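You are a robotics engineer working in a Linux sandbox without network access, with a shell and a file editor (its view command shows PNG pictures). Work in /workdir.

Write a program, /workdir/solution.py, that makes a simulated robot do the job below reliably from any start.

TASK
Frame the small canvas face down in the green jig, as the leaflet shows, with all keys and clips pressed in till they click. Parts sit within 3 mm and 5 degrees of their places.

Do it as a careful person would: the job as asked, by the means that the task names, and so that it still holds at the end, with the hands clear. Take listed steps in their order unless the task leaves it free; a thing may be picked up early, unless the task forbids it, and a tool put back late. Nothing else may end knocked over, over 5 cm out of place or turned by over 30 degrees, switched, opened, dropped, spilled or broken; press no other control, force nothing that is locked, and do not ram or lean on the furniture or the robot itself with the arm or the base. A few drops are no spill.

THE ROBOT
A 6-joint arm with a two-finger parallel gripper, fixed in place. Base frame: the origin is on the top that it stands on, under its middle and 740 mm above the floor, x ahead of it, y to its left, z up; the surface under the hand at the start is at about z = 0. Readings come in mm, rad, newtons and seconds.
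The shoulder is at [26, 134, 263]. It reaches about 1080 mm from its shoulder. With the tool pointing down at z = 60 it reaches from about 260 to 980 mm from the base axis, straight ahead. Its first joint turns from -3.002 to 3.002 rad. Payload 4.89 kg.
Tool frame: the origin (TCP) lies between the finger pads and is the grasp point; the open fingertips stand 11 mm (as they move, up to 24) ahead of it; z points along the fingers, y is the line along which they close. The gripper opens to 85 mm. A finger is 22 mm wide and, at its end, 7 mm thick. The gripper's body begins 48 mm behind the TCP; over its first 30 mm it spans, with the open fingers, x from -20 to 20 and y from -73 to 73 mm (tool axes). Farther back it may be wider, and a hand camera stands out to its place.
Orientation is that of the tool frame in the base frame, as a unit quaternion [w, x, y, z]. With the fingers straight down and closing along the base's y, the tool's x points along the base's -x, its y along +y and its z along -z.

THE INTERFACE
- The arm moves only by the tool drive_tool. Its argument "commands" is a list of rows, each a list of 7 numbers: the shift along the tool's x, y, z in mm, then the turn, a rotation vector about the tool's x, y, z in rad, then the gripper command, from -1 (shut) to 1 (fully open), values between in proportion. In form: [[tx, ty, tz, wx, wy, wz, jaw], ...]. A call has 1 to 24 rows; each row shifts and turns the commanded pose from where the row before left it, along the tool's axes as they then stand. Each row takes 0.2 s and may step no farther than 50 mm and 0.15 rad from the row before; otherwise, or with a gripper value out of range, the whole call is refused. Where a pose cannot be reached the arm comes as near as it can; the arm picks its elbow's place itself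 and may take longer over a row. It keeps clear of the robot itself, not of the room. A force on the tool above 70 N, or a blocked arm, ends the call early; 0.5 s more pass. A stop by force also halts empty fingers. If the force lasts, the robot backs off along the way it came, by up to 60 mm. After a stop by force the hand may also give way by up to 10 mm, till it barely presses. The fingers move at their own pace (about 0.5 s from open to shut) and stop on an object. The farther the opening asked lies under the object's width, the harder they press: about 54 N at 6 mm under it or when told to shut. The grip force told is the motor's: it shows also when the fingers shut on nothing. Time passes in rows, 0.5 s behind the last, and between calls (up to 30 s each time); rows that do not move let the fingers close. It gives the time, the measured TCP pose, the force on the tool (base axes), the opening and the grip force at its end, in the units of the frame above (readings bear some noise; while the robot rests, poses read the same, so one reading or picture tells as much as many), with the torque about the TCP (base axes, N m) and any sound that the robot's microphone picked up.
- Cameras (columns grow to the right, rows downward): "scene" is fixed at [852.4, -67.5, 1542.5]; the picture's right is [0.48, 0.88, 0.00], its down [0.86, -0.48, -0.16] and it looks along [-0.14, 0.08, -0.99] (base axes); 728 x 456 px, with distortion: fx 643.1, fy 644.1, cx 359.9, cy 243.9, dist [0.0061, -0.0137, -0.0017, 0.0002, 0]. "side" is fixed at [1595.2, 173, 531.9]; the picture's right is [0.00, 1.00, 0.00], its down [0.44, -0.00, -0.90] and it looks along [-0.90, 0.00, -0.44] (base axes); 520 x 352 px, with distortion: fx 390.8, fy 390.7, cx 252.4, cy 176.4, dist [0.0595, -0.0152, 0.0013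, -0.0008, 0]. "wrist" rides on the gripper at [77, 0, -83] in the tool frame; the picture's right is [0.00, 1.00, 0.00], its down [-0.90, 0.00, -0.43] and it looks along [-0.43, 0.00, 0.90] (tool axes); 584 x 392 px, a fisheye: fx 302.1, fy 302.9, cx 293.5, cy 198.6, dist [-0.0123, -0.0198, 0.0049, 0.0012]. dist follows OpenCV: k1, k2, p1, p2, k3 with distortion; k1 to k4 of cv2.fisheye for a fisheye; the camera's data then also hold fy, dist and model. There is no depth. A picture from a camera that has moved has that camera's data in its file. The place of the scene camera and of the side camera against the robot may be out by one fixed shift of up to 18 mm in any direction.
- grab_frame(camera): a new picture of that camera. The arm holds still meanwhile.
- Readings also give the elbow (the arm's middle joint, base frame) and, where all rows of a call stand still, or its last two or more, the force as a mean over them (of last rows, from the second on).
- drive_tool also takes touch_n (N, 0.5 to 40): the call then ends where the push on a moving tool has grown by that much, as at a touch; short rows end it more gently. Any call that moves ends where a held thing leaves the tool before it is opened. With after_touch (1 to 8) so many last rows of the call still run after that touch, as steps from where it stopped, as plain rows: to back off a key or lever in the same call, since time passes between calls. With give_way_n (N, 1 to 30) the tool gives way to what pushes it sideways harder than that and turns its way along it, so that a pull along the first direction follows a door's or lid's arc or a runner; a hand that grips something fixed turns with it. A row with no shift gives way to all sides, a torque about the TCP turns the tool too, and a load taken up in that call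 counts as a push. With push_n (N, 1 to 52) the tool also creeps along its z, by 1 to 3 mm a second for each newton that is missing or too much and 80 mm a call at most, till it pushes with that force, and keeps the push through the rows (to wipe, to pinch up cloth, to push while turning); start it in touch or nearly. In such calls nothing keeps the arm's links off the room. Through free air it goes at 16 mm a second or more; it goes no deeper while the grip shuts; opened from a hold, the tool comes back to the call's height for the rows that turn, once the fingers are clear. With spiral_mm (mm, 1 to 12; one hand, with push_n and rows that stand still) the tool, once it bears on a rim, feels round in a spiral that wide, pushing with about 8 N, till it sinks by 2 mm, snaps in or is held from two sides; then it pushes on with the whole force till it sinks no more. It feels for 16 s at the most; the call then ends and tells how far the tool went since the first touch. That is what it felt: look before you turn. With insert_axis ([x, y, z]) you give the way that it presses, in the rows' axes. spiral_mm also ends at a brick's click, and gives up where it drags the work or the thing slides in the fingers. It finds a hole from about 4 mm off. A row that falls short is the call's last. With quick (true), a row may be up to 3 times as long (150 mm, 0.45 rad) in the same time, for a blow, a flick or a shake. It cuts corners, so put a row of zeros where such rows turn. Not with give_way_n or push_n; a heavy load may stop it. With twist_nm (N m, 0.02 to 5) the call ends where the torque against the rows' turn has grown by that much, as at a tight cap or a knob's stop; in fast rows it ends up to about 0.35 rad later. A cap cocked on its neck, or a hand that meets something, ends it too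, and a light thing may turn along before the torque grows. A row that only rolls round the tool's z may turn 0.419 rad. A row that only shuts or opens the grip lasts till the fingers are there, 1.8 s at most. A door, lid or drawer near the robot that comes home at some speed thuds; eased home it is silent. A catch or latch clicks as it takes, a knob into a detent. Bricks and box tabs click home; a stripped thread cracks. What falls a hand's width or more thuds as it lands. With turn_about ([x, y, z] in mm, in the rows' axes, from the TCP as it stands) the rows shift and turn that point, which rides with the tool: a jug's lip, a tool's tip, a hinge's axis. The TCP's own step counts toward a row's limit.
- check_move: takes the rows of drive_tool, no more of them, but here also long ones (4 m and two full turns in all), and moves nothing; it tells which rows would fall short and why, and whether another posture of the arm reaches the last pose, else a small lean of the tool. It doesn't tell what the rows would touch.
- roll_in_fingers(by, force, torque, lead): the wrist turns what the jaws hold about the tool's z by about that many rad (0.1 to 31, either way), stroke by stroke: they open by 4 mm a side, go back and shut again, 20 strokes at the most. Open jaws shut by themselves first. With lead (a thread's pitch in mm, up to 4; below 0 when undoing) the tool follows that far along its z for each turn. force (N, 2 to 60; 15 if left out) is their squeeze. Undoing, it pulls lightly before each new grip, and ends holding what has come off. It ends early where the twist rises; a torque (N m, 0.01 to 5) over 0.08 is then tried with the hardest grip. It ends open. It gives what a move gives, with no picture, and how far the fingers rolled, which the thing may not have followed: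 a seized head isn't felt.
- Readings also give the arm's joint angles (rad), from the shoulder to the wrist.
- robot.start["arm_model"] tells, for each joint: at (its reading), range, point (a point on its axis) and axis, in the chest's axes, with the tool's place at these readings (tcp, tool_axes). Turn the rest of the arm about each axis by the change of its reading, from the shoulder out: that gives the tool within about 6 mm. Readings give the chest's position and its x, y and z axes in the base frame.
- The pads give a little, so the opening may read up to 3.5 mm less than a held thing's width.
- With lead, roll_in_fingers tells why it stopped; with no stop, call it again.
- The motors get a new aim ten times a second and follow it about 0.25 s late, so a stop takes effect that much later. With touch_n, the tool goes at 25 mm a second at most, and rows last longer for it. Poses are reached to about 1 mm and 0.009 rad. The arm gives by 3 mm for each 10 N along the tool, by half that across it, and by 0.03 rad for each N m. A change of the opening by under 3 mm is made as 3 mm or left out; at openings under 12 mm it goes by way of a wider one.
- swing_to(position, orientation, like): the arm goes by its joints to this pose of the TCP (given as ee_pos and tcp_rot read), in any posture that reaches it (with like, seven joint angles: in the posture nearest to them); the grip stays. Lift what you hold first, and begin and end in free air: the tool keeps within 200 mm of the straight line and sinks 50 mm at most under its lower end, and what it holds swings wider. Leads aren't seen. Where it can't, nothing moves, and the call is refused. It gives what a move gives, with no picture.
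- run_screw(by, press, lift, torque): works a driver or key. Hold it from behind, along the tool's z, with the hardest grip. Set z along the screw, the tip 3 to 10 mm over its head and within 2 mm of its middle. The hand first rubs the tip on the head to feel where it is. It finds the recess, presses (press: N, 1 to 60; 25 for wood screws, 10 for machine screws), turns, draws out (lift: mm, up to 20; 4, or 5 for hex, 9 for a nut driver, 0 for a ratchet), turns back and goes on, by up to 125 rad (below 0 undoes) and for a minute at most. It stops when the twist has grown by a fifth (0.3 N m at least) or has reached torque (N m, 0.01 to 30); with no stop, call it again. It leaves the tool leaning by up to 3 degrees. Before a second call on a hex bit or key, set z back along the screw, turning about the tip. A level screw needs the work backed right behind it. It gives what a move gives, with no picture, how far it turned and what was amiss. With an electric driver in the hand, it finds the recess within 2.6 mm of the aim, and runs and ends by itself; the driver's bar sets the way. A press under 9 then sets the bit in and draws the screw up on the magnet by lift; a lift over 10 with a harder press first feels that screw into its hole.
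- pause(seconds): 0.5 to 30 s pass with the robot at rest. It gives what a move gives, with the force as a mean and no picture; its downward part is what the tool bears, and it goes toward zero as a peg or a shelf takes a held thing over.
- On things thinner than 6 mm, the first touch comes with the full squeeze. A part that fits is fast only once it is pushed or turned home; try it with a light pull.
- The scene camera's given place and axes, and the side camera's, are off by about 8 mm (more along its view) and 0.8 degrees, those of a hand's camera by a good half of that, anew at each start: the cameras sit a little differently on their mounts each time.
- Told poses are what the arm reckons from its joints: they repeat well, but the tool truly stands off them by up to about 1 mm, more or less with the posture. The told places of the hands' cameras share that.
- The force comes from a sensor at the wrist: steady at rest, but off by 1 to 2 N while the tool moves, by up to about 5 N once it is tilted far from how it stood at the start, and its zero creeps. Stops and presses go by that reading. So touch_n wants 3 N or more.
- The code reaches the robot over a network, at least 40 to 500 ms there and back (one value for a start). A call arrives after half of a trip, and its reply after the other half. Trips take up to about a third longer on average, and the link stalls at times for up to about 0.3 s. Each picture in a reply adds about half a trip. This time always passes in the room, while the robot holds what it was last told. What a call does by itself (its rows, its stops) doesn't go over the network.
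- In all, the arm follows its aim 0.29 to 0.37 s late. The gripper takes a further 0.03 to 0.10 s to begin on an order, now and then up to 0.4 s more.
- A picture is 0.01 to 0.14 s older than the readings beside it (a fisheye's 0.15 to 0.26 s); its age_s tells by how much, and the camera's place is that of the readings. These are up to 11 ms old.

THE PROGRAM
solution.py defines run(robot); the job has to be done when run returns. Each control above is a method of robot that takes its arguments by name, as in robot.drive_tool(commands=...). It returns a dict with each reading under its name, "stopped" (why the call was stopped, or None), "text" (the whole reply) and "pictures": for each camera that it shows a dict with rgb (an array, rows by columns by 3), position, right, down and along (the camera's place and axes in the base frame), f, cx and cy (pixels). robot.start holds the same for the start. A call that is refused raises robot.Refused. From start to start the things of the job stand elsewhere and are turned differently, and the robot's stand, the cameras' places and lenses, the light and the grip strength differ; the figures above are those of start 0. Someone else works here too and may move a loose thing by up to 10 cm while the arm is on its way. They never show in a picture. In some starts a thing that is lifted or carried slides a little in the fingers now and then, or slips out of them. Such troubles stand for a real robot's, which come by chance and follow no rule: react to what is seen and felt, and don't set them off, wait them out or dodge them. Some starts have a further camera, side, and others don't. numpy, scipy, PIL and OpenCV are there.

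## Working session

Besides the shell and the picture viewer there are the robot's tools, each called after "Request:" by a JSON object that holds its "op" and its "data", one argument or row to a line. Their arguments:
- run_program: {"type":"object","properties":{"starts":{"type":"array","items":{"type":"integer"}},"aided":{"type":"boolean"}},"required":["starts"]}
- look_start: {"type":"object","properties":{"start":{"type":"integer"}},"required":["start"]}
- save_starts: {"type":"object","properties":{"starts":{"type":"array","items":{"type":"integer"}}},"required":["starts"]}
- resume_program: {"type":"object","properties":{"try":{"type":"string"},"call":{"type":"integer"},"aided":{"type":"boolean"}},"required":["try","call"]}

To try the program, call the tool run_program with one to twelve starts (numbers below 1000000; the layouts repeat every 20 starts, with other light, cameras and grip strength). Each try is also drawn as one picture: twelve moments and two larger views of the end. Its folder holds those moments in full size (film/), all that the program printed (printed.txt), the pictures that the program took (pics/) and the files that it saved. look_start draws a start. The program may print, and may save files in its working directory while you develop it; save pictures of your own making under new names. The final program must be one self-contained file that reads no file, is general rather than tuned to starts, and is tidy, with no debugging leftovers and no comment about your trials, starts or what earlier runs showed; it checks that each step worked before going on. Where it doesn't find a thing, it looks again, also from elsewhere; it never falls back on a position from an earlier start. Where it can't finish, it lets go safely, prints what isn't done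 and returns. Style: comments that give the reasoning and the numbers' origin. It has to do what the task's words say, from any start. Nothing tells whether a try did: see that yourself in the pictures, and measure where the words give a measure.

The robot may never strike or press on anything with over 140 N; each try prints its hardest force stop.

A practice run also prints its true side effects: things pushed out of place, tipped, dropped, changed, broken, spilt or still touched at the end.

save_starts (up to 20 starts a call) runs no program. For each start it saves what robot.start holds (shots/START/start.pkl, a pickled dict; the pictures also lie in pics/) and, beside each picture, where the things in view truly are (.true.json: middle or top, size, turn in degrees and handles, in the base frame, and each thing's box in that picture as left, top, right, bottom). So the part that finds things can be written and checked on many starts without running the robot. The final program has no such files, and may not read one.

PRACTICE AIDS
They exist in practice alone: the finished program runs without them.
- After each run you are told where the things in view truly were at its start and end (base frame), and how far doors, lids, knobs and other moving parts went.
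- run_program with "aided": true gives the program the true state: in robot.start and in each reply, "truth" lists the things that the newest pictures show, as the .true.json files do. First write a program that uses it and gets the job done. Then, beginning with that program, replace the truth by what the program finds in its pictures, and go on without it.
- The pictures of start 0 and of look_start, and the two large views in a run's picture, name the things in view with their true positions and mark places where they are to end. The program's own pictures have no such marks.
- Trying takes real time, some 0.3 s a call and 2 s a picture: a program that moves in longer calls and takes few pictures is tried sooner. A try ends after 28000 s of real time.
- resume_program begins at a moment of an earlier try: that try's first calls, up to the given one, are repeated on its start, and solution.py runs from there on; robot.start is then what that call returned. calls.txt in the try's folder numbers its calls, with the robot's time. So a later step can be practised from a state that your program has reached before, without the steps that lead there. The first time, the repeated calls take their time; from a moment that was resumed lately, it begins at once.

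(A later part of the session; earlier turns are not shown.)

```bash
cd /workdir && cat src/p6* src/p7*
```

```text
# ----------------------------------------------------------------------------------------
# The workplace: what stands where, looking about and getting about
# ----------------------------------------------------------------------------------------

SIGHT = np.array([-math.sin(rad(18)), 0, math.cos(rad(18))])  # middle of the view past the fingers
DETOURS = [(0, 0), (260, 40), (0, -130), (-230, -110), (380, 200)]  # round the leaflet, in the jig's axes
COUNT = {LONG: 2, SHORT: 2, RACK: 1, PICTURE: 1, KEYS: 4, CLIPS: 4}


def leaflet_boxes(pose, doubt):
    """Board, foot and the struts behind the board, grown by the doubt in their place."""
    half = BOARD_WIDTH / 2
    return [Box(pose @ BOARD, (-half, 0, -3), (half, BOARD_LENGTH, 0), doubt),
            Box(pose, (-half - doubt, -doubt, 0), (half + doubt, FOOT_DEPTH + doubt, 3)),
            Box(pose, (-half + 60, 100, 0), (half - 60, 165, 170))]


def smallest_gap(boxes, centres, radii):
    """For each pose's balls, the smallest gap to the boxes; beyond 50 mm is of no interest."""
    gap = np.full(len(centres), 50.0)
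    low, high = (centres - radii[:, None]).min(0), (centres + radii[:, None]).max(0)
    for box in boxes:
        near = np.all((low < box.pose[:3, 3] + box.extent + 12) & (high > box.pose[:3, 3] - box.extent - 12), 1)
        if near.any():
            gap = np.minimum(gap, (box.gap(centres[:, near]) - radii[near]).min(1))
    return gap


class Workplace:
    def __init__(self, robot):
        self.robot, self.arm = robot, Arm(robot)
        self.mount, self.gain = np.eye(4), 1.0
        self.jig = self.leaflet = None
        self.doubt = 15.0  # in the leaflet's place, till the camera is calibrated
        self.things = []
        self.held = self.grasp = None  # the part in the hand, and the tool's pose in its axes

    # ---- room to move

    def fixtures(self):
        """The jig, the robot's base plate and the chest behind the bench (160 high)."""
        blocks = [Box(self.jig, *np.sort([low * corner, high * corner], 0)) for corner in lattice([-1, 1], [-1, 1], [1])
                  for low, high in ((np.array([105, 125, 0]), np.array([174, 144, BLOCK_TOP])),
                                    (np.array([155, 75, 0]), np.array([174, 144, BLOCK_TOP])))]
        return blocks + [Box(self.jig, (-180, -150, 0), (180, 150, PLATE_TOP)), BASE_PLATE,
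                         Box(self.jig, (-410, 472, 0), (410, 1100, 165))]

    def boxes(self, *skip, leaflet=True):
        boxes = self.fixtures() + (leaflet_boxes(self.leaflet, self.doubt) if leaflet else [])
        return boxes + [box for thing in self.things if thing.credit > 0.66 and thing not in (*skip, self.held)
                        for box in thing.boxes()]

    def swing_range(self, boxes):
        """How far the first joint can turn either way before the shoulder, which sticks out
        at the height of the leaflet's top, would meet something."""
        now = posture(self.arm.aim[None])[0][0, 0]
        swings = now + 0.01 * np.arange(-300, 301)
        shoulder = SHOULDER + SHOULDER_OFFSET * np.c_[-np.sin(swings), np.cos(swings), 0 * swings]
        gap = np.min([box.gap(shoulder) for box in boxes if box.pose[2, 3] + box.extent[2] > 160], 0)
        blocked = swings[gap < min(SHOULDER_RADIUS + LINK_MARGIN, gap[300] - 0.5)]
        return blocked[blocked < now].max(initial=-3), blocked[blocked > now].min(initial=3)

    def room(self, poses, opening, boxes, spare=0.0, load=np.zeros((0, 3))):
        """The smallest gap between the robot and anything else at each pose; -99 out of range.
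        The hand, and the points of a load (tool frame), are taken `spare` mm larger."""
        poses = np.asarray(poses)
        joints, links, sizes = posture(poses)
        least, most = self.swing_range(boxes)
        valid = np.flatnonzero(in_range(joints) & (joints[:, 0] > least) & (joints[:, 0] < most))
        gap = np.full(len(poses), -99.0)
        if len(valid):
            hand = np.vstack([hand_balls(opening), at_height(load, 0)])
            points = hand[:, :3] @ poses[valid, :3, :3].transpose(0, 2, 1) + poses[valid, None, :3, 3]
            centres, radii = np.concatenate([links[valid], points], 1), np.r_[sizes + LINK_MARGIN, hand[:, 3] + spare]
            height = (centres[..., 2] - radii).min(1)
            gap[valid] = np.minimum(smallest_gap(boxes, centres, radii), np.where(height < 0, height, np.inf))
            own = np.flatnonzero(hand[:, 3])
            balls = np.concatenate([links[valid, -WRIST_BALLS:], points[:, own]], 1)
            gap[valid[~clear_of_itself(links[valid], balls, np.r_[sizes[-WRIST_BALLS:], hand[own, 3]])]] = -99.0
        return gap

    def ground_at(self, point):
        """Height of what a small part would lie on there."""
        boxes = self.fixtures()[:-2] + [box for thing in self.things if not thing.kind.small and thing is not self.held
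                                        for box in thing.boxes()]
        heights = np.arange(0.0, 60.0, 0.5)
        column = np.c_[np.tile(point[:2], (len(heights), 1)), heights]
        return heights[np.min([box.gap(column) for box in boxes], 0) <= 0.01].max(initial=0.0)

    def routes(self, start, goal, hanging, room):
        """Lists of stops between two poses, the low and direct ones first: a part that slips
        should not fall far. `hanging` are the points of hand and load, in the tool frame."""
        def lifted(pose, height):
            return raised(pose, max(0.0, height - apply(pose, hanging)[:, 2].min()))

        def bearing(point):
            return math.atan2(*(point - SHOULDER)[1::-1])

        @lru_cache(None)
        def over(end, height):
            """The stop over an end; where straight up is tight, the hand backs out along its
            fingers. If the end itself is tight, the way out may be as tight."""
            pose = (start, goal)[end]
            least = min(room([pose], 0), 0) - 0.5
            stops = (lifted(pose @ shift(z=-back), height) for back in (0, 40, 80))
            tight = None
            for stop in (stop for stop in stops if room(line(pose, stop, 15.0), 0) >= least):
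                if room([stop], 5) >= 0:
                    return stop
                tight = stop if tight is None else tight
            return tight

        low = 32.0 if self.held else 56.0  # over mouldings on the bench; over clips on the frame
        middle = tool_poses(posture(np.array([start, goal]))[0].mean(0)[None])[0]
        detours = list(apply(self.jig, at_height(DETOURS, 0)))
        for heights, vias in (((low, 45, 56, 90), [None]), ((45, 70), detours), ((170, 310), [None] + detours)):
            for height in sorted({max(h, low) for h in heights}):
                for first, last in dict.fromkeys([(height, height), (low, height), (height, low)]):
                    up, top = over(0, first), over(1, last)
                    for via in vias if up is not None and top is not None else ():
                        if via is None:
                            yield [up, top]
                            continue
                        for like in (middle, start, goal):
                            attitude = turn(z=bearing(via) - bearing(like[:3, 3])) @ like
                            yield [up, lifted(moved(attitude, via + UP * min(up[2, 3], top[2, 3])), height), top]

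    def travel(self, goal):
        """Goes to a pose in free air by a way on which nothing is touched."""
        arm = self.arm
        arm.rezero()
        opening, boxes = max(arm.width, 0.0), self.boxes()
        load = self.held.points(inv(self.grasp)) if self.held else np.zeros((0, 3))
        hanging = np.vstack([finger_points(opening), load])
        step, angle = (30.0, 0.1) if self.held else (45.0, 0.13)

        def room(poses, spare):
            return self.room(poses, opening, boxes, spare, load).min()

        refusals = 0
        for stops in self.routes(arm.aim, goal, hanging, room):
            if not np.isfinite(posture(np.array(stops))[0]).all():
                continue
            # The arm lags 0.3 s and cuts corners, so it halts for a row at each.
            across = [pose for a, b in zip(stops, stops[1:]) for pose in (*glide(a, b, hanging, step, angle), b)]
            if room(across, 5) < min(0.0, room(stops[:1], 5) - 0.5, max(room(stops[-1:], 5) - 0.5, -4)):
                continue
            path = [*line(arm.aim, stops[0], 20.0), stops[0]] * int(distance(arm.aim, stops[0]) > 0.5) + across
            path += [stops[-1], *line(stops[-1], goal, 15.0)] * int(distance(stops[-1], goal) > 0.5)
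            if arm.can_follow(path):
                arm.follow(path)
                return
            refusals += 1
            if refusals > 5:
                break
        raise Failed("no clear way")

    def set_jaws(self, opening):
        """Opens or shuts the empty hand, drawn back to where the fingers are free to swing."""
        arm, boxes = self.arm, self.boxes()
        stops = [raised(arm.aim @ shift(z=-back), up)
                 for up, back in sorted(lattice([0, 15, 35, 70], [0, 30, 60]), key=sum)]
        if opening != arm.opening:
            gaps = np.min([self.room(stops, width, boxes, 2) for width in np.linspace(arm.opening, opening, 8)], 0)
            least = min(self.room([arm.aim], arm.opening, boxes)[0], 0) - 0.5
            for stop, gap in zip(stops, gaps) if gaps[0] <= 0 else ():
                if gap > 0 and self.room(line(arm.aim, stop, 15.0), arm.opening, boxes).min() >= least:
                    arm.move(stop, 20)
                    break
            arm.grip(opening)

    # ---- looking

    def snap(self):
        """A picture from the hand. It is up to 0.26 s old, so the arm rests first."""
        self.arm.rest(1)
        view = View(self.robot.grab_frame(camera="wrist")["pictures"]["wrist"], self.mount, self.gain)
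        view.hide_hand(self.arm.pose, self.arm.width)
        return view

    def look(self, point, span, yaw=None, slant=0.0, toward=np.zeros(3)):
        """Looks at a point from `span` mm, as nearly from above (or at that slant, toward that
        side) as the room allows, else from farther off. A yaw says which way is up in the picture."""
        poses, costs = [], []
        for heading, lean in lattice(np.radians(range(0, 360, 15)), np.radians([-68, -55, -42, -30, -18, -5, 8, 22])):
            pose = hand_pose((0, 0, 0), heading, lean)
            wanted = norm(turn_between(self.arm.aim, pose)) * 0.1 if yaw is None else 1 - math.cos(heading - yaw)
            wanted += abs(abs(lean + rad(18)) - slant) - toward @ pose[:3, :3] @ SIGHT
            for far in (1.0, 1.35, 1.8):
                poses.append(moved(pose, point - pose[:3, :3] @ (HAND_CAMERA + far * span * SIGHT)))
                costs.append(wanted + 1.2 * (far - 1))
        costs = np.where(self.room(poses, self.arm.opening, self.boxes(), 6) > 0, costs, np.inf)
        for _ in range(4):
            if not np.isfinite(costs.min()):
                break
            pose = poses[costs.argmin()]
            try:
                self.travel(pose)
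                return self.snap()
            except Failed:
                if self.arm.stopped:
                    raise
                costs[[distance(pose, other) < 0.4 * span for other in poses]] = np.inf
        raise Failed("no place to look from")

    def screen(self, view):
        """Takes the leaflet out of a picture: it is as white as a key, and has clips printed on it.
        The base plate goes too, as it may hide a moulding's end."""
        for box in leaflet_boxes(self.leaflet, 1.5)[:2] + [BASE_PLATE]:
            view.hide_sheet(box)
        return view

    def loose(self, kind):
        return [thing for thing in self.things if thing.kind is kind and not thing.placed and thing is not self.held]

    def update(self, view, kinds=COUNT, focus=None):
        """Brings the list of loose things up to date with what a picture shows well."""
        def well_seen(thing):
            points = np.vstack([thing.points(), thing.point + lattice([-20, 20], [-20, 20], [0])])
            return (view.shows(view.project(points)).mean() > 0.95 and not hidden(thing.point)
                    and norm((thing.point - view.pose[:3, 3])[:2]) < 0.6 * view.pose[2, 3])

        def hidden(point):
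            ray = np.linspace(point, view.pose[:3, 3], 60)
            return min(box.gap(ray).min() for box in leaflet_boxes(self.leaflet, 4) + [BASE_PLATE]) < 4

        def ruled_out(kind, point):
            sight = (point - view.pose[:3, 3]) / norm(point - view.pose[:3, 3])
            known = [(thing.point, 17) for thing in self.things if thing.placed and thing.kind is kind]
            known += [(key.point, 10) for key in self.loose(KEYS) if key.view is view and key.match > 0.85]
            known += [(screw, 6) for screw in apply(self.jig, SCREWS)]
            return any(norm(np.cross(spot - point, sight)) < radius for spot, radius in known)

        def merge(found, sorts):
            for new in found:
                new.sure = well_seen(new)
            for old in sorted((thing for kind in sorts for thing in self.loose(kind)), key=lambda t: t is not focus):
                same = [new for new in found if new.kind is old.kind and norm(new.point - old.point) < old.kind.apart]
                if same:
                    new = same[0]
                    found.remove(new)
                    if new.sure or old is focus or new.match > old.match and not old.sure:
                        old.seen(new.pose, new.match)
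                        old.sure, old.view = new.sure, view
                elif well_seen(old) and not (old.kind.small and (old.doubts or old is focus)):
                    self.things.remove(old)  # doubtful spots are kept, or they would be found anew
            self.things += found
            for kind in sorts:  # with all of a kind accounted for, poor matches are something else
                if sum(t.kind is kind and (t.placed or t.sure and t.credit > 0.88) for t in self.things) >= COUNT[kind]:
                    self.things = [t for t in self.things
                                   if t not in self.loose(kind) or t.credit > 0.88 or t.doubts or t is focus]

        self.screen(view)
        large = [kind for kind in kinds if not kind.small]
        if large:
            taken = self.fixtures()[:8] + [box for thing in self.things if thing.placed for box in thing.boxes()]
            merge(find_large(view, self.jig, large, taken), large)
        for kind in kinds:
            if kind.small:
                merge(find_small(view, self.jig, kind, self.ground_at, ruled_out), [kind])

    def survey(self, spots, span=340, **how):
        self.set_jaws(85)
        for x, y in spots:
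            try:
                self.update(self.look(apply(self.jig, (x, y, 0)), span, **how))
            except Failed as trouble:
                print("could not look at a part of the bench:", trouble)
                self.back_off()

    def back_off(self):
        """After a stop: straight up a little, so that the next way starts in free air."""
        if self.arm.stopped:
            self.arm.nudge(25 * UP, 10)

    # ---- first bearings

    def look_round(self, swing):
        """Three pictures all round from 420 mm up, well above the leaflet. Only the hand rolls:
        a swing of the arm could push the leaflet over with the shoulder."""
        arm = self.arm

        def lookout(angle, roll):
            return shift(*SHOULDER[:2]) @ turn(z=angle) @ hand_pose((520, SIDE_OFFSET, 420), roll)

        now = posture(arm.pose[None])[0][0]
        arm.move(raised(arm.aim, max(0.0, 340 - arm.aim[2, 3])))
        arm.move(lookout(now[0], -now[5]))
        rolls = np.array([-2.1, 0, 2.1]) * (1 if now[5] > 0 else -1)
        count = 1 + math.ceil(max(abs(swing - now[0]) / 0.08, abs(rolls[0] + now[5]) / 0.1))
        arm.follow([lookout(*x) for x in np.linspace((now[0], -now[5]), (swing, rolls[0]), count)])
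        views = []
        for roll in rolls:
            arm.move(lookout(swing, roll))
            views.append(self.snap())
        return views

    def regrade(self, views, factor):
        self.gain = self.gain * factor
        for view in views:
            view.rgb *= np.float32(factor)

    def get_bearings(self):
        """Finds the jig and the leaflet. The bench's grey then sets the pictures' brightness,
        and the leaflet's paper their white."""
        self.arm.grip(85)
        swing = posture(self.arm.pose[None])[0][0, 0]
        for _ in range(4):
            views = self.look_round(swing)
            self.jig = find_jig(views)
            if self.jig is not None:
                # From a little left of the jig the leaflet's face is seen, not its back.
                beside = math.atan2(*(self.jig[:3, 3] - SHOULDER)[1::-1]) + 0.15
                if swing <= beside + 0.1:
                    break
                swing = beside
            else:
                swing += math.copysign(0.4, 0.5 - swing)  # on toward the middle of the bench
        if self.jig is None:
            raise Failed("the jig was not found")
        around = ground_grid(self.jig, (700, 430), 6.0)
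        greys = [grey[shown] for grey, shown in (view.from_above(view.channel((0, 1, 0)), around) for view in views)]
        self.regrade(views, BENCH_GREY / np.percentile(np.concatenate(greys), 20))
        self.leaflet, _ = find_leaflet(views, self.jig)
        page = ground_grid(self.leaflet @ BOARD @ shift(y=BOARD_LENGTH / 2), (BOARD_WIDTH - 40, BOARD_LENGTH - 40), 10)
        paper = np.vstack([rgb[shown] for rgb, shown in (view.from_above(view.rgb, page) for view in views)])
        paper = np.median(paper[paper[:, 1] >= np.median(paper[:, 1])], 0) if len(paper) else np.ones(3)
        self.regrade(views, paper[1] / paper)
        if apply(inv(self.jig), self.leaflet[:3, 3])[1] < 0:
            self.jig = self.jig @ turn(z=math.pi)
        return views

    def calibrate(self, views):
        """The hand camera sits about 5 mm and half a degree off its told place. The jig's
        blocks, seen from all round, near and far, show by how much. Looks that are barred by
        the doubt in the leaflet's place are made up for once that is known better."""
        plan = [((0, 0), 300, 0, 0), ((140, 110), 150, 0.8, 0.4), ((0, 0), 270, 1.6, 0.3),  # spot, span, yaw, slant
                ((140, -110), 150, -0.6, 0), ((0, 0), 270, -1.6, 0.3), ((140, -110), 150, -2.6, 0.4),
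                ((0, 0), 300, -3.1, 0)]
        high, views = views, list(views)
        for _ in range(2):
            barred = []
            for (x, y), span, yaw, slant in plan:
                try:
                    views.append(self.look(apply(self.jig, (x, y, BLOCK_TOP)), span, yaw_of(self.jig) + yaw, slant))
                except Failed:
                    self.back_off()
                    barred.append(((x, y), span, yaw, slant))
            self.jig, share, change = fit_outline(JIG, self.jig, views, (8, 8, 0, 0, 0, 0.03),
                                                  (10, 8, 5, 3, 2, 1.5, 1.5), (5, 5, 5, 0.01, 0.01, 0.01))
            self.mount = self.mount @ change
            for view in views:
                view.pose = view.told @ self.mount
            self.leaflet, _ = find_leaflet(high, self.jig, self.leaflet)
            self.doubt, plan = 4.0, barred
        if share < 0.6:
            raise Failed("the camera could not be calibrated on the jig")
        return views


# ----------------------------------------------------------------------------------------
# Ways to take hold of the parts
# ----------------------------------------------------------------------------------------

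# A pair of faces for the jaws, in the part's axes: the line along which they close, groups
# of points that the pads should cover, the part's width there (0 if it is not known), the
# opening to come in with, planes (normal, offset) that the fingers must stay beyond, and
# how good a hold it is.
Faces = namedtuple("Faces", "axis contacts width opening planes worth")
Grasp = namedtuple("Grasp", "tool opening width worth")  # the tool's pose is in the part's axes
LEANS = np.radians([0, -15, 15, -30, 30, -45, 45, -58, 58])


def spread(middle, half, count=5):
    return middle + np.linspace(-half, half, count)


def bar_faces(axis, middle, width, openings, floors, top, worth):
    """Both sides of a bar round a point; the fingertips stay above a floor."""
    heights = np.linspace(floors[0] + 1, top - 1, 5)
    contacts = middle + lattice(spread(0, 9), heights) @ [np.cross(axis, Z), Z]
    return [Faces(axis, [contacts], width, opening, [(Z, floor)], worth - 0.02 * (openings[0] - opening))
            for opening in openings for floor in floors]


# Mouldings are taken above the lip and near the middle, so that they hang level. Where they
# lie close together only the 7 mm thin ends of the fingers go between them.
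MOULDING_FACES = [faces for x in (0, -25, 25, -55, 55) for faces in
                  bar_faces(Y, x * X, MOULDING_WIDTH, (46, 40), (10, 17.5), MOULDING_HEIGHT, 1 - abs(x) / 130)]
# The canvas lies face down, so the fingertips stay 6 mm above its cloth.
CROSSBAR_FACES = [faces for y in (0, -28, 28) for faces in
                  bar_faces(X, y * Y, CROSSBAR_WIDTH, (36,), (6,), CANVAS_HEIGHT, 1 - abs(y) / 100)]
STRETCHER_SPOTS = [(X, -106, 0), (X, 106, 0), (Y, -34, -76), (Y, -34, 76), (Y, 34, -76), (Y, 34, 76)]
STRETCHER_FACES = [faces for axis, x, y in STRETCHER_SPOTS for faces in
                   bar_faces(axis, x * X + y * Y, STRETCHER_WIDTH, (42,), (5.5,), CANVAS_HEIGHT, 0.8)]
KEY_FACES = [Faces(X, [lattice([0], spread(0, 6), spread(0, 7, 8))], 20, 32, [], 1.6),
             Faces(Y, [lattice([x], [0], spread(0, 7, 8)) for x in (-9, 9)], 14.4, 27, [], 1.3),
             Faces(Z, [lattice(spread(0, 8), spread(0, 4), [0])], KEY_HEIGHT, 28, [], 1.0)]
ABOVE_TAB = (Z, TAB_THICKNESS + 1.2)
KNOB_FACES = [Faces(X, [lattice([0], spread(0, 3), spread(7.2, 4.2))], KNOB_WIDTH, 26, [ABOVE_TAB], 1.3),
              Faces(Y, [lattice(spread(0, 3), [0], spread(7.2, 4.2))], KNOB_WIDTH, 26, [], 1.2)]
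TAB_FACES = [Faces(Z, [lattice(spread(19, 7), spread(0, 5), [0.8])], TAB_THICKNESS, 16, [(X, 9.0)], 1.0)]

# Any hold will do to set a part aside. To put it in, the fingers must also clear the frame.
ANY_FACES = {LONG: MOULDING_FACES, SHORT: MOULDING_FACES, PICTURE: CROSSBAR_FACES + STRETCHER_FACES,
             KEYS: KEY_FACES, CLIPS: KNOB_FACES + TAB_FACES}
FITTING_FACES = {LONG: (MOULDING_FACES, []), SHORT: (MOULDING_FACES, []), PICTURE: (CROSSBAR_FACES, []),
                 KEYS: (KEY_FACES[:2], [(Z, 0.5)]), CLIPS: (KNOB_FACES, [ABOVE_TAB])}
HANDY_WAYS_UP = {LONG: [Z], SHORT: [Z], PICTURE: [Z], KEYS: [Z, -Z], CLIPS: [Y, -Y]}
# A clip that stands on its knob cannot be laid down in one go, but from 51 degrees on it topples.
TOPPLING = apply(turn(y=rad(-60)), -Z)


def rough_faces(part):
    """The jaws across a small part from any side. It turns as they shut, so such a hold only
    serves to take it out of a corner."""
    if not part.kind.small:
        return []
    core = lattice(*[spread(0, 5, 3)] * 3) + (6.8 * Z if part.kind is CLIPS else 0)
    faces = []
    for yaw in np.radians(range(0, 180, 15)):
        axis = apply(turn(z=yaw), X) @ part.pose[:3, :3]
        low, high = np.percentile(part.kind.look.corners @ axis, [0, 100])
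        contacts = core + np.outer((low + high) / 2 - core @ axis, axis)
        faces.append(Faces(axis, [contacts], 0, 4 * math.ceil((high - low + 7) / 4), [], 0.5))
    return faces


def ground_plane(kind, up, clearance):
    """The plane just above what a small part rests on, when `up` (its axes) is upward."""
    return up, (kind.look.corners @ up).min() + clearance


def pinches(faces, up, planes):
    """For each lean about the closing line: the fingers set so that the pads cover the most,
    and set a little to either side of that, in case something is in the way."""
    if abs(up @ faces.axis) > 0.62:
        return
    down = faces.axis * (up @ faces.axis) - up
    contacts = np.array(faces.contacts)
    middle = contacts.mean((0, 1))
    tips = lattice(np.arange(-14, 14.1, 1.0), np.arange(-8, 14, 0.25))
    fingers = finger_points(faces.opening) - finger_reach(faces.opening) * Z
    for lean in LEANS:
        z = apply(turn(*lean * faces.axis), down / norm(down))
        axes = np.array([np.cross(faces.axis, z), faces.axis, z])
        points = middle + tips @ axes[::2]
        free = np.ones(len(tips), bool)
        for normal, offset in faces.planes + planes:
            free &= points @ normal + (fingers @ axes @ normal).min() >= offset
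        across, ahead = np.moveaxis((contacts - middle) @ axes[::2].T - tips[free, None, None], -1, 0)
        cover = (np.minimum(11 - np.abs(across), -ahead) / 2).clip(0, 1).mean(-1).min(-1)
        hold = cover - 0.005 * np.abs(tips[free, 0]) + 0.003 * tips[free, 1]
        if hold.max(initial=0) < 0.2:
            continue
        aside = tips[free, 0] - tips[free, 0][hold.argmax()]
        for band in [aside == 0] + [aside > 4, aside < -4] * (faces.width <= 20):
            k = np.where(band, hold, 0).argmax()
            for side in (1, -1) if band[k] and hold[k] >= 0.2 else ():
                tool = shift(*points[free][k] - finger_reach(faces.width) * z)
                tool[:3, :3] = axes.T * [side, side, 1]
                yield Grasp(tool, faces.opening, faces.width, faces.worth * hold[k] - 0.2 * abs(lean))


def grasps_of(part, faces, planes):
    up = part.pose[2, :3]
    # A small part that leans on something is also tried with the fingertips above that.
    clearances = [0.9, 6.0] if np.abs(up).max() < 0.98 else [0.9]
    grounds = [[ground_plane(part.kind, up, c)] for c in clearances] if part.kind.small else [[]]
    return [grasp for pair in faces for ground in grounds for grasp in pinches(pair, up, planes + ground)]
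```

```bash
cd /workdir && cat src/p8*
```

```text
# ----------------------------------------------------------------------------------------
# Handling: taking, carrying and setting down parts, and making room for that
# ----------------------------------------------------------------------------------------

Plan = namedtuple("Plan", "part grasp goal worth")
LEAST_ROOM = 0.3  # the holds and the links' balls bring their own margins
# Places to look from, in the jig's axes; from 340 mm up each shows about 450 mm square.
RIGHT_SIDE = [(60, 190), (330, 330), (470, 130), (330, -60)]
LEFT_SIDE = [(-280, 20), (-460, -10), (-250, 260)]


class Handler(Workplace):
    def __init__(self, robot):
        super().__init__(robot)
        self.leaflet_home = None
        self.searched = 0  # looks spent on the part that is wanted now
        self.source = None  # how the held part lay before it was taken
        self.held_width = None  # what the jaws read on it, where it lies square in them
        self.release = 85.0  # the opening that frees it
        self.trim = np.eye(4)  # what the commands must differ by to put it where it is meant

    # ---- planning

    def hold_room(self, poses, grasps, boxes):
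        """The room for the arm with each hold (columns) on a part at each pose (rows), and above it."""
        tools = np.asarray(poses)[:, None] @ np.array([grasp.tool for grasp in grasps]).reshape(-1, 4, 4)
        openings, gap = np.array([grasp.opening for grasp in grasps]), np.zeros(tools.shape[:2])
        for opening in set(openings):
            these = tools[:, openings == opening].reshape(-1, 4, 4)
            gaps = np.minimum(self.room(these, opening, boxes), self.room(raised(these, 45), opening, boxes, 4))
            gap[:, openings == opening] = gaps.reshape(len(tools), -1)
        return gap

    def reachable(self, part, grasps, boxes):
        """The holds with room for the arm where the part lies, best first; room adds to their worth."""
        gaps = self.hold_room([part.pose], grasps, boxes)[0]
        grasps = [g._replace(worth=g.worth + 0.06 * min(gap, 5)) for g, gap in zip(grasps, gaps) if gap > LEAST_ROOM]
        return sorted(grasps, key=lambda grasp: -grasp.worth)

    def can_take(self, part, boxes, rough=True):
        return any(self.reachable(part, grasps_of(part, faces, []), boxes)
                   for faces in [ANY_FACES[part.kind]] + [rough_faces(part)] * rough)

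    def plan(self, part, grasps, goals, boxes):
        """The best of the reachable holds that also has room at one of the goals, which are
        listed in order of liking. Little rolling of the wrist is liked too, and a wrist that is
        not nearly straight, where it moves unsteadily. None if there is no such hold."""
        for first in range(0, len(grasps) if len(goals) else 0, 12):
            some = grasps[first:first + 12]
            room = self.hold_room(goals, some, boxes)
            if room.max() > LEAST_ROOM:
                tools = np.array([part.pose, *goals])[:, None] @ np.array([grasp.tool for grasp in some])
                side, roll = posture(tools.reshape(-1, 4, 4))[0].T[4:].reshape(2, *tools.shape[:2])
                worth = 0.02 * (np.minimum(room, 8) - 8 - np.abs(roll[1:] - roll[0])) + [grasp.worth for grasp in some]
                worth -= np.maximum(0.55 - np.sin(side[1:]), 0)
                worth = np.where(room > LEAST_ROOM, worth - np.linspace(0, 0.2, len(goals))[:, None], -np.inf)
                row, column = np.unravel_index(worth.argmax(), worth.shape)
                return Plan(part, some[column], goals[row], worth.max())
        return None

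    def free_spots(self, part, attitude, near, boxes):
        """Poses on the bare bench, nearest first, where the part can be taken from any side."""
        points = apply(self.jig, at_height(lattice(np.arange(-540, 541, 20), np.arange(-160, 421, 20)), 0))
        reach = norm((points - SHOULDER)[:, :2], axis=1)
        clear = np.min([box.gap(points + 8 * UP) for box in boxes], 0)
        spots, poses = [], []
        for point in sorted(points[(reach > 370) & (reach < 840) & (clear > 42)], key=lambda point: norm(point - near)):
            bearing = math.atan2(*(point - SHOULDER)[1::-1])
            hands = [hand_pose(point + 30 * UP, bearing + yaw) for yaw in (-1.6, 0, 1.6)]
            if any(norm(point - spot) < 55 for spot in spots) or self.room(hands, 32, boxes).min() < 0:
                continue
            turned = [turn(z=rad(yaw)) @ attitude for yaw in (0, 30, -30, 60, -60, 90, -90, 135, -135, 180)]
            if part.kind.small:
                here = [part.kind.look.resting(pose, point) for pose in turned]
            else:
                here = [pose for pose in (level(point, yaw_of(pose)) for pose in turned)
                        if on_bench(self.jig, part.points(pose), 20).all()
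                        and all(box.gap(part.points(pose)).min() > 20 for box in boxes)]
            spots += [point] * bool(here)
            poses += here
            if len(spots) >= 10:
                break
        return poses

    def plan_aside(self, part, boxes, avoid=(), pick=list):
        """A plan to lay a part on one of the free spots that `pick` leaves. A key is stood
        upright on the way and a clip laid on its side, where a hold allows that."""
        up = part.pose[2, :3]
        ways = [(new_up, ANY_FACES[part.kind]) for new_up in HANDY_WAYS_UP[part.kind] if new_up @ up > -0.5]
        ways.sort(key=lambda way: -way[0] @ up)
        ways += [(TOPPLING, KNOB_FACES)] * (part.kind is CLIPS and bool(up[2] < -0.9))
        ways += [(up, ANY_FACES[part.kind] + rough_faces(part))] * part.kind.small
        for new_up, faces in ways:
            planes = [ground_plane(part.kind, new_up, 0.9)] if part.kind.small else []
            grasps = self.reachable(part, grasps_of(part, faces, planes), boxes)
            spots = self.free_spots(part, righted(part.pose, new_up), part.point, boxes + list(avoid)) if grasps else []
            plan = spots and self.plan(part, grasps, pick(spots), boxes)
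            if plan:
                return plan
        return None

    # ---- finding a part again

    def inspect(self, part):
        """A fresh look from close by, for someone may have moved the part or its neighbours."""
        if not part.kind.small:
            self.set_jaws(85)
        view = self.look(part.point, 175 if part.kind.small else 320)
        self.update(view, [KEYS, CLIPS] if part.kind.small else COUNT, part)
        if part.view is not view:
            if part.best > 0.85 or not part.kind.small:
                self.forget(part)
                self.search_near(part.point)
            part.doubts, part.failures = part.doubts + 2, part.failures + 2
            raise Failed(f"a {part.kind.name} was not where it had been")
        if part.kind.small and (part.match < 0.9 or part.failures >= 1):
            self.size_up(part)

    def size_up(self, part):
        """A second look, from the side: it shows how a small part leans or hangs on something,
        and that a splash of paint is flat. After each failure another side is taken."""
        for count in round(part.failures) + np.arange(3):
            side = apply(turn(z=2.4 * count), self.leaflet[:3, 1])
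            views = [part.view, self.screen(self.look(part.point, 150, slant=0.6, toward=0.4 * side))]
            one, other = (view.pose[:3, 3] - part.point for view in views)
            if one @ other < math.cos(rad(20)) * norm(one) * norm(other):  # else they tell no depth
                break
        resting = fit_solid(part.kind.look, part.pose, views, (2, 2, 0, 0, 0, 0.1))
        leaning = fit_freely(part.kind.look, part.pose, views)
        pose, match = resting if resting[1] > leaning[1] - 0.045 else leaning
        # A part in the shade matches badly; once nothing better turns up, the jaws may try it.
        if max(match, leaning[1]) < max(0.78 - 0.04 * part.doubts, 0.62):
            part.doubts, part.failures = part.doubts + 1, part.failures + 1
            raise Failed(f"what seemed to be a {part.kind.name} does not look like one")
        # Nothing lies deeper than the bench; such an error is one along the line of sight.
        sight = apply(pose, part.kind.middle) - part.view.pose[:3, 3]
        part.pose = shift(*sight * max(0, -apply(pose, part.kind.look.corners)[:, 2].min()) / sight[2]) @ pose

    def forget(self, part):
        if part in self.things:
            self.things.remove(part)

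    def search_near(self, point):
        self.set_jaws(85)
        self.update(self.look(point * [1, 1, 0], 340))

    def search(self, kind):
        """Looks over the bench till a part of this kind turns up: from above, then under the
        leaflet's edges, then from nearer and aslant."""
        sides = LEFT_SIDE + RIGHT_SIDE if kind in (LONG, SHORT) else RIGHT_SIDE + LEFT_SIDE
        looks = [(spot, {}) for spot in sides + [(0, 0)]]
        for edge, inward in (((220, 110, 0), -X), ((-220, 110, 0), X), ((0, -10, 0), Y), ((0, 210, 0), -Y)):
            looks.append((apply(inv(self.jig) @ self.leaflet, edge)[:2],
                          dict(span=240, slant=0.4, toward=self.leaflet[:3, :3] @ inward)))
        looks += [(spot, dict(span=260, slant=0.3)) for spot in lattice([0, 220, -220, 440, -440], [0, 190, -140, 360])]
        for _ in looks:
            # The longer the search has lasted, the less is asked of what is worth a closer look.
            least = np.interp(self.searched, [0, 8, 12, len(looks)], [0.75, 0.62, 0.6, 0.5])
            most = 1 + self.searched // 8
            likely = [part for part in self.loose(kind) if part.best > 0.85 and part.doubts < 5]
            missing = COUNT[kind] - len(likely) - sum(thing.placed and thing.kind is kind for thing in self.things)
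            if likely and missing <= 0 or any(part.best > least and part.failures < most for part in self.loose(kind)):
                return
            spot, how = looks[self.searched % len(looks)]
            self.searched += 1
            self.survey([spot], **how)
        if not self.loose(kind):
            raise Failed(f"no {kind.name} is to be found")

    # ---- taking and setting down

    def take(self, part, grasp):
        """Looks once more from just above the part, then closes the jaws on it."""
        self.set_jaws(grasp.opening)
        hover = self.hover_height(part, grasp)
        self.travel(raised(part.pose @ grasp.tool, hover))
        view = self.screen(self.snap())
        look = part.kind.close_look
        if part.kind.small:
            pose, match = fit_solid(look, part.pose, [view], (1.5, 1.5, 0, 0, 0, 0.1), 3)
            pose, _ = fit_solid(look, pose, [part.view, view], (1.5, 1.5, 0, 0, 0, 0.1))
        else:
            pose, match, _ = fit_outline(look, part.pose, [view], (1.5, 1.5, 0, 0, 0, 0.01), (3, 2, 1.5))
        if match < 0.4 or distance(pose, part.pose) > 5:
            part.failures += 0.3
            raise Failed(f"a {part.kind.name} was not where it had been")
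        part.pose = pose
        self.close_on(part, grasp)

    def hover_height(self, part, grasp):
        """How far over its hold the hand has the fingertips 12 mm above the part."""
        return part.points()[:, 2].max() + 12 - apply(part.pose @ grasp.tool, finger_points(grasp.opening))[:, 2].min()

    def close_on(self, part, grasp):
        arm, tool, hover = self.arm, part.pose @ grasp.tool, self.hover_height(part, grasp)
        arm.settle(raised(tool, hover), 0.5)
        above = arm.aim
        try:
            if arm.nudge((2.5 - hover) * UP, 3.0, touch_n=4) and arm.pose[2, 3] > tool[2, 3] + 3.5:
                raise Failed(f"the fingers met something beside a {part.kind.name}")
            arm.settle(tool, 0.4, 2.0)
            arm.grip(0)
            # The pads give, so the opening may read up to 3.5 mm short.
            if not max(grasp.width - 3.5, 0.4) < arm.width < (grasp.width + 1.5 if grasp.width else grasp.opening - 2):
                raise Failed(f"the jaws did not close on a {part.kind.name} as they should")
        except Failed:
            part.failures += 1
            arm.grip(grasp.opening)
            arm.move(above, 10)
            raise
        # Closing has centred the part and squared it to the pads; the rest is as measured.
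        off = inv(tool) @ arm.pose
        self.grasp = grasp.tool @ shift(off[0, 3], 0, off[2, 3]) @ turn(y=turn_between(np.eye(4), off)[1])
        self.held, self.source, self.release, self.searched = part, part.pose, grasp.opening, 0
        self.held_width = arm.width if grasp.width else None
        part.seen(part.pose, 0.95)

    @property
    def held_pose(self):
        return self.arm.pose @ inv(self.grasp)

    def feel_hold(self):
        if self.arm.width < 0.8 or self.held_width and abs(self.arm.width - self.held_width) > 1.5:
            self.held_width = None
            raise Failed(f"a {self.held.kind.name} has slipped in the fingers")

    def bring(self, pose):
        """Carries the held part to about a pose in free air. A large part may have slid or turned
        in the plane of the pads, so it is looked at. Of a small one the camera sees too little
        to tell; there the feel of putting it in has to do."""
        self.travel(pose @ self.grasp)
        self.feel_hold()
        kind, reckoned = self.held.kind, self.held_pose
        if kind.small:
            return
        closing = np.abs(self.grasp[:3, 1])
        leeway = np.r_[np.interp(closing, [0, 1], [4, 1]), np.interp(closing, [0, 1], [0.004, 0.06])]
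        pose, share, _ = fit_outline(kind.close_look, reckoned, [self.snap()], leeway, (8, 5, 3, 2, 1.5))
        # A moulding's place is told by its width in the picture, which is only good to 2 mm.
        if kind is not PICTURE and distance(pose, reckoned) < 2.5:
            pose = moved(pose, reckoned[:3, 3])
        if share > 0.6:
            self.grasp = inv(pose) @ self.arm.pose

    def poise(self, pose):
        """Puts the held part exactly at a pose nearby."""
        self.arm.settle(pose @ self.grasp)
        self.trim = self.arm.aim @ inv(pose @ self.grasp)

    def guide(self, pose, step, **guard):
        """Moves the poised part on, `step` mm a row."""
        return self.arm.move(self.trim @ pose @ self.grasp, step, step / 100, **guard)

    def let_go(self):
        part, arm = self.held, self.arm
        part.pose = self.held_pose
        arm.grip(self.release)
        self.held = None
        arm.nudge(22 * UP, 8)

    def set_down(self, goal):
        self.bring(raised(goal, 14))
        self.poise(raised(goal, 14))
        self.guide(raised(goal, -1), 2.5, touch_n=4)
        self.let_go()

    def set_aside(self, part, avoid=()):
        self.inspect(part)
        plan = self.plan_aside(part, self.boxes(part), avoid)
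        if not plan:
            part.failures += 1
            raise Failed(f"a {part.kind.name} is in the way and out of reach")
        self.take(part, plan.grasp)
        self.set_down(plan.goal)

    def in_the_way(self, boxes):
        return [thing for thing in self.things if thing.credit > 0.76 and not thing.placed and thing.kind is not RACK
                and min(box.gap(thing.points()).min() for box in boxes) < 0]

    def recover(self, trouble):
        """After a failed step: the hand free, empty and in the air, and a lost part looked for."""
        arm, part = self.arm, self.held
        if not part:
            return self.back_off()
        part.pose = self.held_pose
        arm.nudge((15 + GIVE * max(arm.force[2], 0)) * UP, 5)
        if arm.width < 0.8 or "left the tool" in trouble:
            self.held = None
            self.forget(part)
            self.search_near(part.point)
        else:
            part.failures += 0.5
            self.put_back()

    def put_back(self):
        """Lays the held part on a free spot, the same side up as before, or where it was."""
        part = self.held
        goals = self.free_spots(part, righted(part.pose, self.source[2, :3]), part.point, self.boxes()) + [self.source]
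        room = self.room(np.array(goals) @ self.grasp, self.release, self.boxes(), -1)
        for goal in [goal for goal, gap in zip(goals, room) if gap > 0][:3] + [self.source]:
            try:
                return self.set_down(goal)
            except Failed:
                if self.arm.stopped:
                    raise
        raise Failed(f"there is no way to set the {part.kind.name} down")

    # ---- the leaflet

    def locate_leaflet(self):
        """Looks at the leaflet from in front."""
        self.set_jaws(85)
        for x, span in ((60, 330), (150, 300), (0, 380)):
            try:
                view = self.look(apply(self.leaflet @ BOARD, (x, 130, 0)), span, slant=0.7, toward=self.leaflet[:3, 1])
            except Failed:
                self.back_off()
                continue
            pose, share = find_leaflet([view], self.jig, self.leaflet)
            if share > 0.7:
                self.leaflet = pose
                return

    def leaflet_places(self):
        """Other places for the leaflet: square behind the jig, or turned as it is now."""
        now = inv(self.jig) @ self.leaflet
        places = [level((x, y, 0), yaw) for x, y, yaw in
                  lattice(np.arange(-80, 201, 15), np.arange(170, 276, 15), np.radians([-6, 0, 6]))]
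        places += [shift(x, y) @ now for x, y in lattice(np.arange(-90, 151, 15), np.arange(-60, 61, 15))]
        return self.jig @ np.array(places)

    def leaflet_ways(self, places):
        """Ways to the places, straight or round one corner: [(cost, stops)], shortest first."""
        now, ways = inv(self.jig) @ self.leaflet, []
        for place in inv(self.jig) @ places:
            cost = distance(now, place) + 150 * norm(turn_between(now, place))
            ways.append((cost, [place]))
            for corner in ((now[0, 3], place[1, 3], 0), (place[0, 3], now[1, 3], 0)):
                if min(norm(corner - now[:3, 3]), norm(corner - place[:3, 3])) > 20:
                    ways.append((cost + 30, [moved(place, corner), place]))
        return [(cost, [self.jig @ stop for stop in stops]) for cost, stops in sorted(ways, key=lambda way: way[0])]

    def leaflet_path(self, stops, step):
        return [pose for a, b in zip([self.leaflet] + stops, stops) for pose in line(a, b, step, step / 500)]

    def swept(self, stops):
        return [Box(pose, (-BOARD_WIDTH / 2, 0, 0), (BOARD_WIDTH / 2, FOOT_DEPTH, 30))
                for pose in [self.leaflet] + self.leaflet_path(stops, 20)]

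    def run_into(self, swept):
        """The loose parts that the leaflet would come too near to; it may move off from one."""
        gaps = [(thing, [box.gap(thing.points()).min() for box in swept])
                for thing in self.things
                if thing.credit > 0.76 and not thing.placed and norm(thing.point - swept[0].pose[:3, 3]) < 600]
        return [thing for thing, gap in gaps if min(gap) < min(6, gap[0] - 1)]

    def leaflet_grasp(self, stops):
        """A hold on the board's top edge that the arm can keep all the way, or None."""
        path = [self.leaflet] + self.leaflet_path(stops, 40)
        others = self.boxes(leaflet=False)
        edge = BOARD @ shift(0, BOARD_LENGTH - 24 + finger_reach(3), -1.5) @ turn(x=math.pi / 2)  # 24 mm of overlap
        tools = np.array([edge @ shift(x) @ turn(z=flip) for x in (80, 30, 130, -20, 180) for flip in (0, math.pi)])
        room = np.min([self.room(pose @ tools @ shift(z=-back), 40, others + leaflet_boxes(pose, 0))
                       for pose in path for back in (0, 50)], 0)
        return tools[(np.minimum(room, 10) - 0.3 * np.arange(len(tools))).argmax()] if room.max() > 1 else None

    def shift_leaflet(self, places, helps, part=None):
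        """Slides the leaflet to the nearest of the places that `helps`, judged by the boxes of
        all things with the leaflet there. The `part` that it is done for is not among these."""
        self.locate_leaflet()
        fixed = self.fixtures() + [box for thing in self.things if thing.kind is RACK for box in thing.boxes()]
        body = np.vstack([box.points(30) for box in leaflet_boxes(np.eye(4), 0)])

        def clearance(poses):
            points = np.vstack([apply(pose, body) for pose in poses])
            return np.array([box.gap(points).min() for box in fixed])

        least = np.minimum(np.minimum(clearance([self.leaflet]), clearance([self.leaflet_home])) - 1, 4)
        verdicts, best = {}, None
        for cost, stops in self.leaflet_ways(places):
            if best and cost > best[0]:
                break
            if not verdicts.get(stops[-1].tobytes(), True) or any(clearance(self.leaflet_path(stops, 30)) < least):
                continue
            moving = self.run_into(self.swept(stops))
            cost += sum(70 if thing.kind.small else 200 for thing in moving)
            if best and cost > best[0]:
                continue
            place = stops[-1].tobytes()
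            if place not in verdicts:
                verdicts[place] = helps(self.boxes(part, *moving, leaflet=False) + leaflet_boxes(stops[-1], 8))
            if verdicts[place] and self.leaflet_grasp(stops) is not None:
                best = cost, stops
        if not best:
            raise Failed("there is no better place for the leaflet")
        self.slide_leaflet(best[1])

    def slide_leaflet(self, stops):
        """The leaflet stays on the bench all the way, so it cannot be dropped."""
        arm = self.arm
        swept, after = self.swept(stops), leaflet_boxes(stops[-1], 8)
        # Parts that it would run into or hem in go first; one that cannot be taken is pushed along.
        near = self.in_the_way([Box(stops[-1], (-300, -80, 0), (300, 260, 50))])
        hemmed = [thing for thing in near if thing.kind.small
                  and not self.can_take(thing, self.boxes(thing, leaflet=False) + after, rough=False)]
        for thing in dict.fromkeys(self.run_into(swept) + hemmed):
            movable = thing.failures < 2 and thing.kind is not RACK
            if movable and self.plan_aside(thing, self.boxes(thing), swept + after):
                self.set_aside(thing, swept + after)
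        tool = self.leaflet_grasp(stops)
        if tool is None:
            raise Failed("the leaflet is out of reach")
        self.set_jaws(40)
        self.travel(self.leaflet @ tool @ shift(z=-50))
        try:
            if arm.move(self.leaflet @ tool, 4, touch_n=4):
                raise Failed("the fingers met the leaflet")
            arm.grip(0)
            if not 1 < arm.width < 6:
                raise Failed("the jaws did not close on the leaflet")
            tool = inv(self.leaflet) @ arm.aim
            try:
                if arm.follow(np.array(self.leaflet_path(stops, 5)) @ tool, touch_n=12):
                    raise Failed("the leaflet met something")
            finally:
                foot = arm.pose @ inv(tool)
                self.leaflet = level(foot[:3, 3] * [1, 1, 0], yaw_of(foot))
        finally:
            arm.grip(40)
            arm.move(arm.aim @ shift(z=-50), 10)
        self.locate_leaflet()
```

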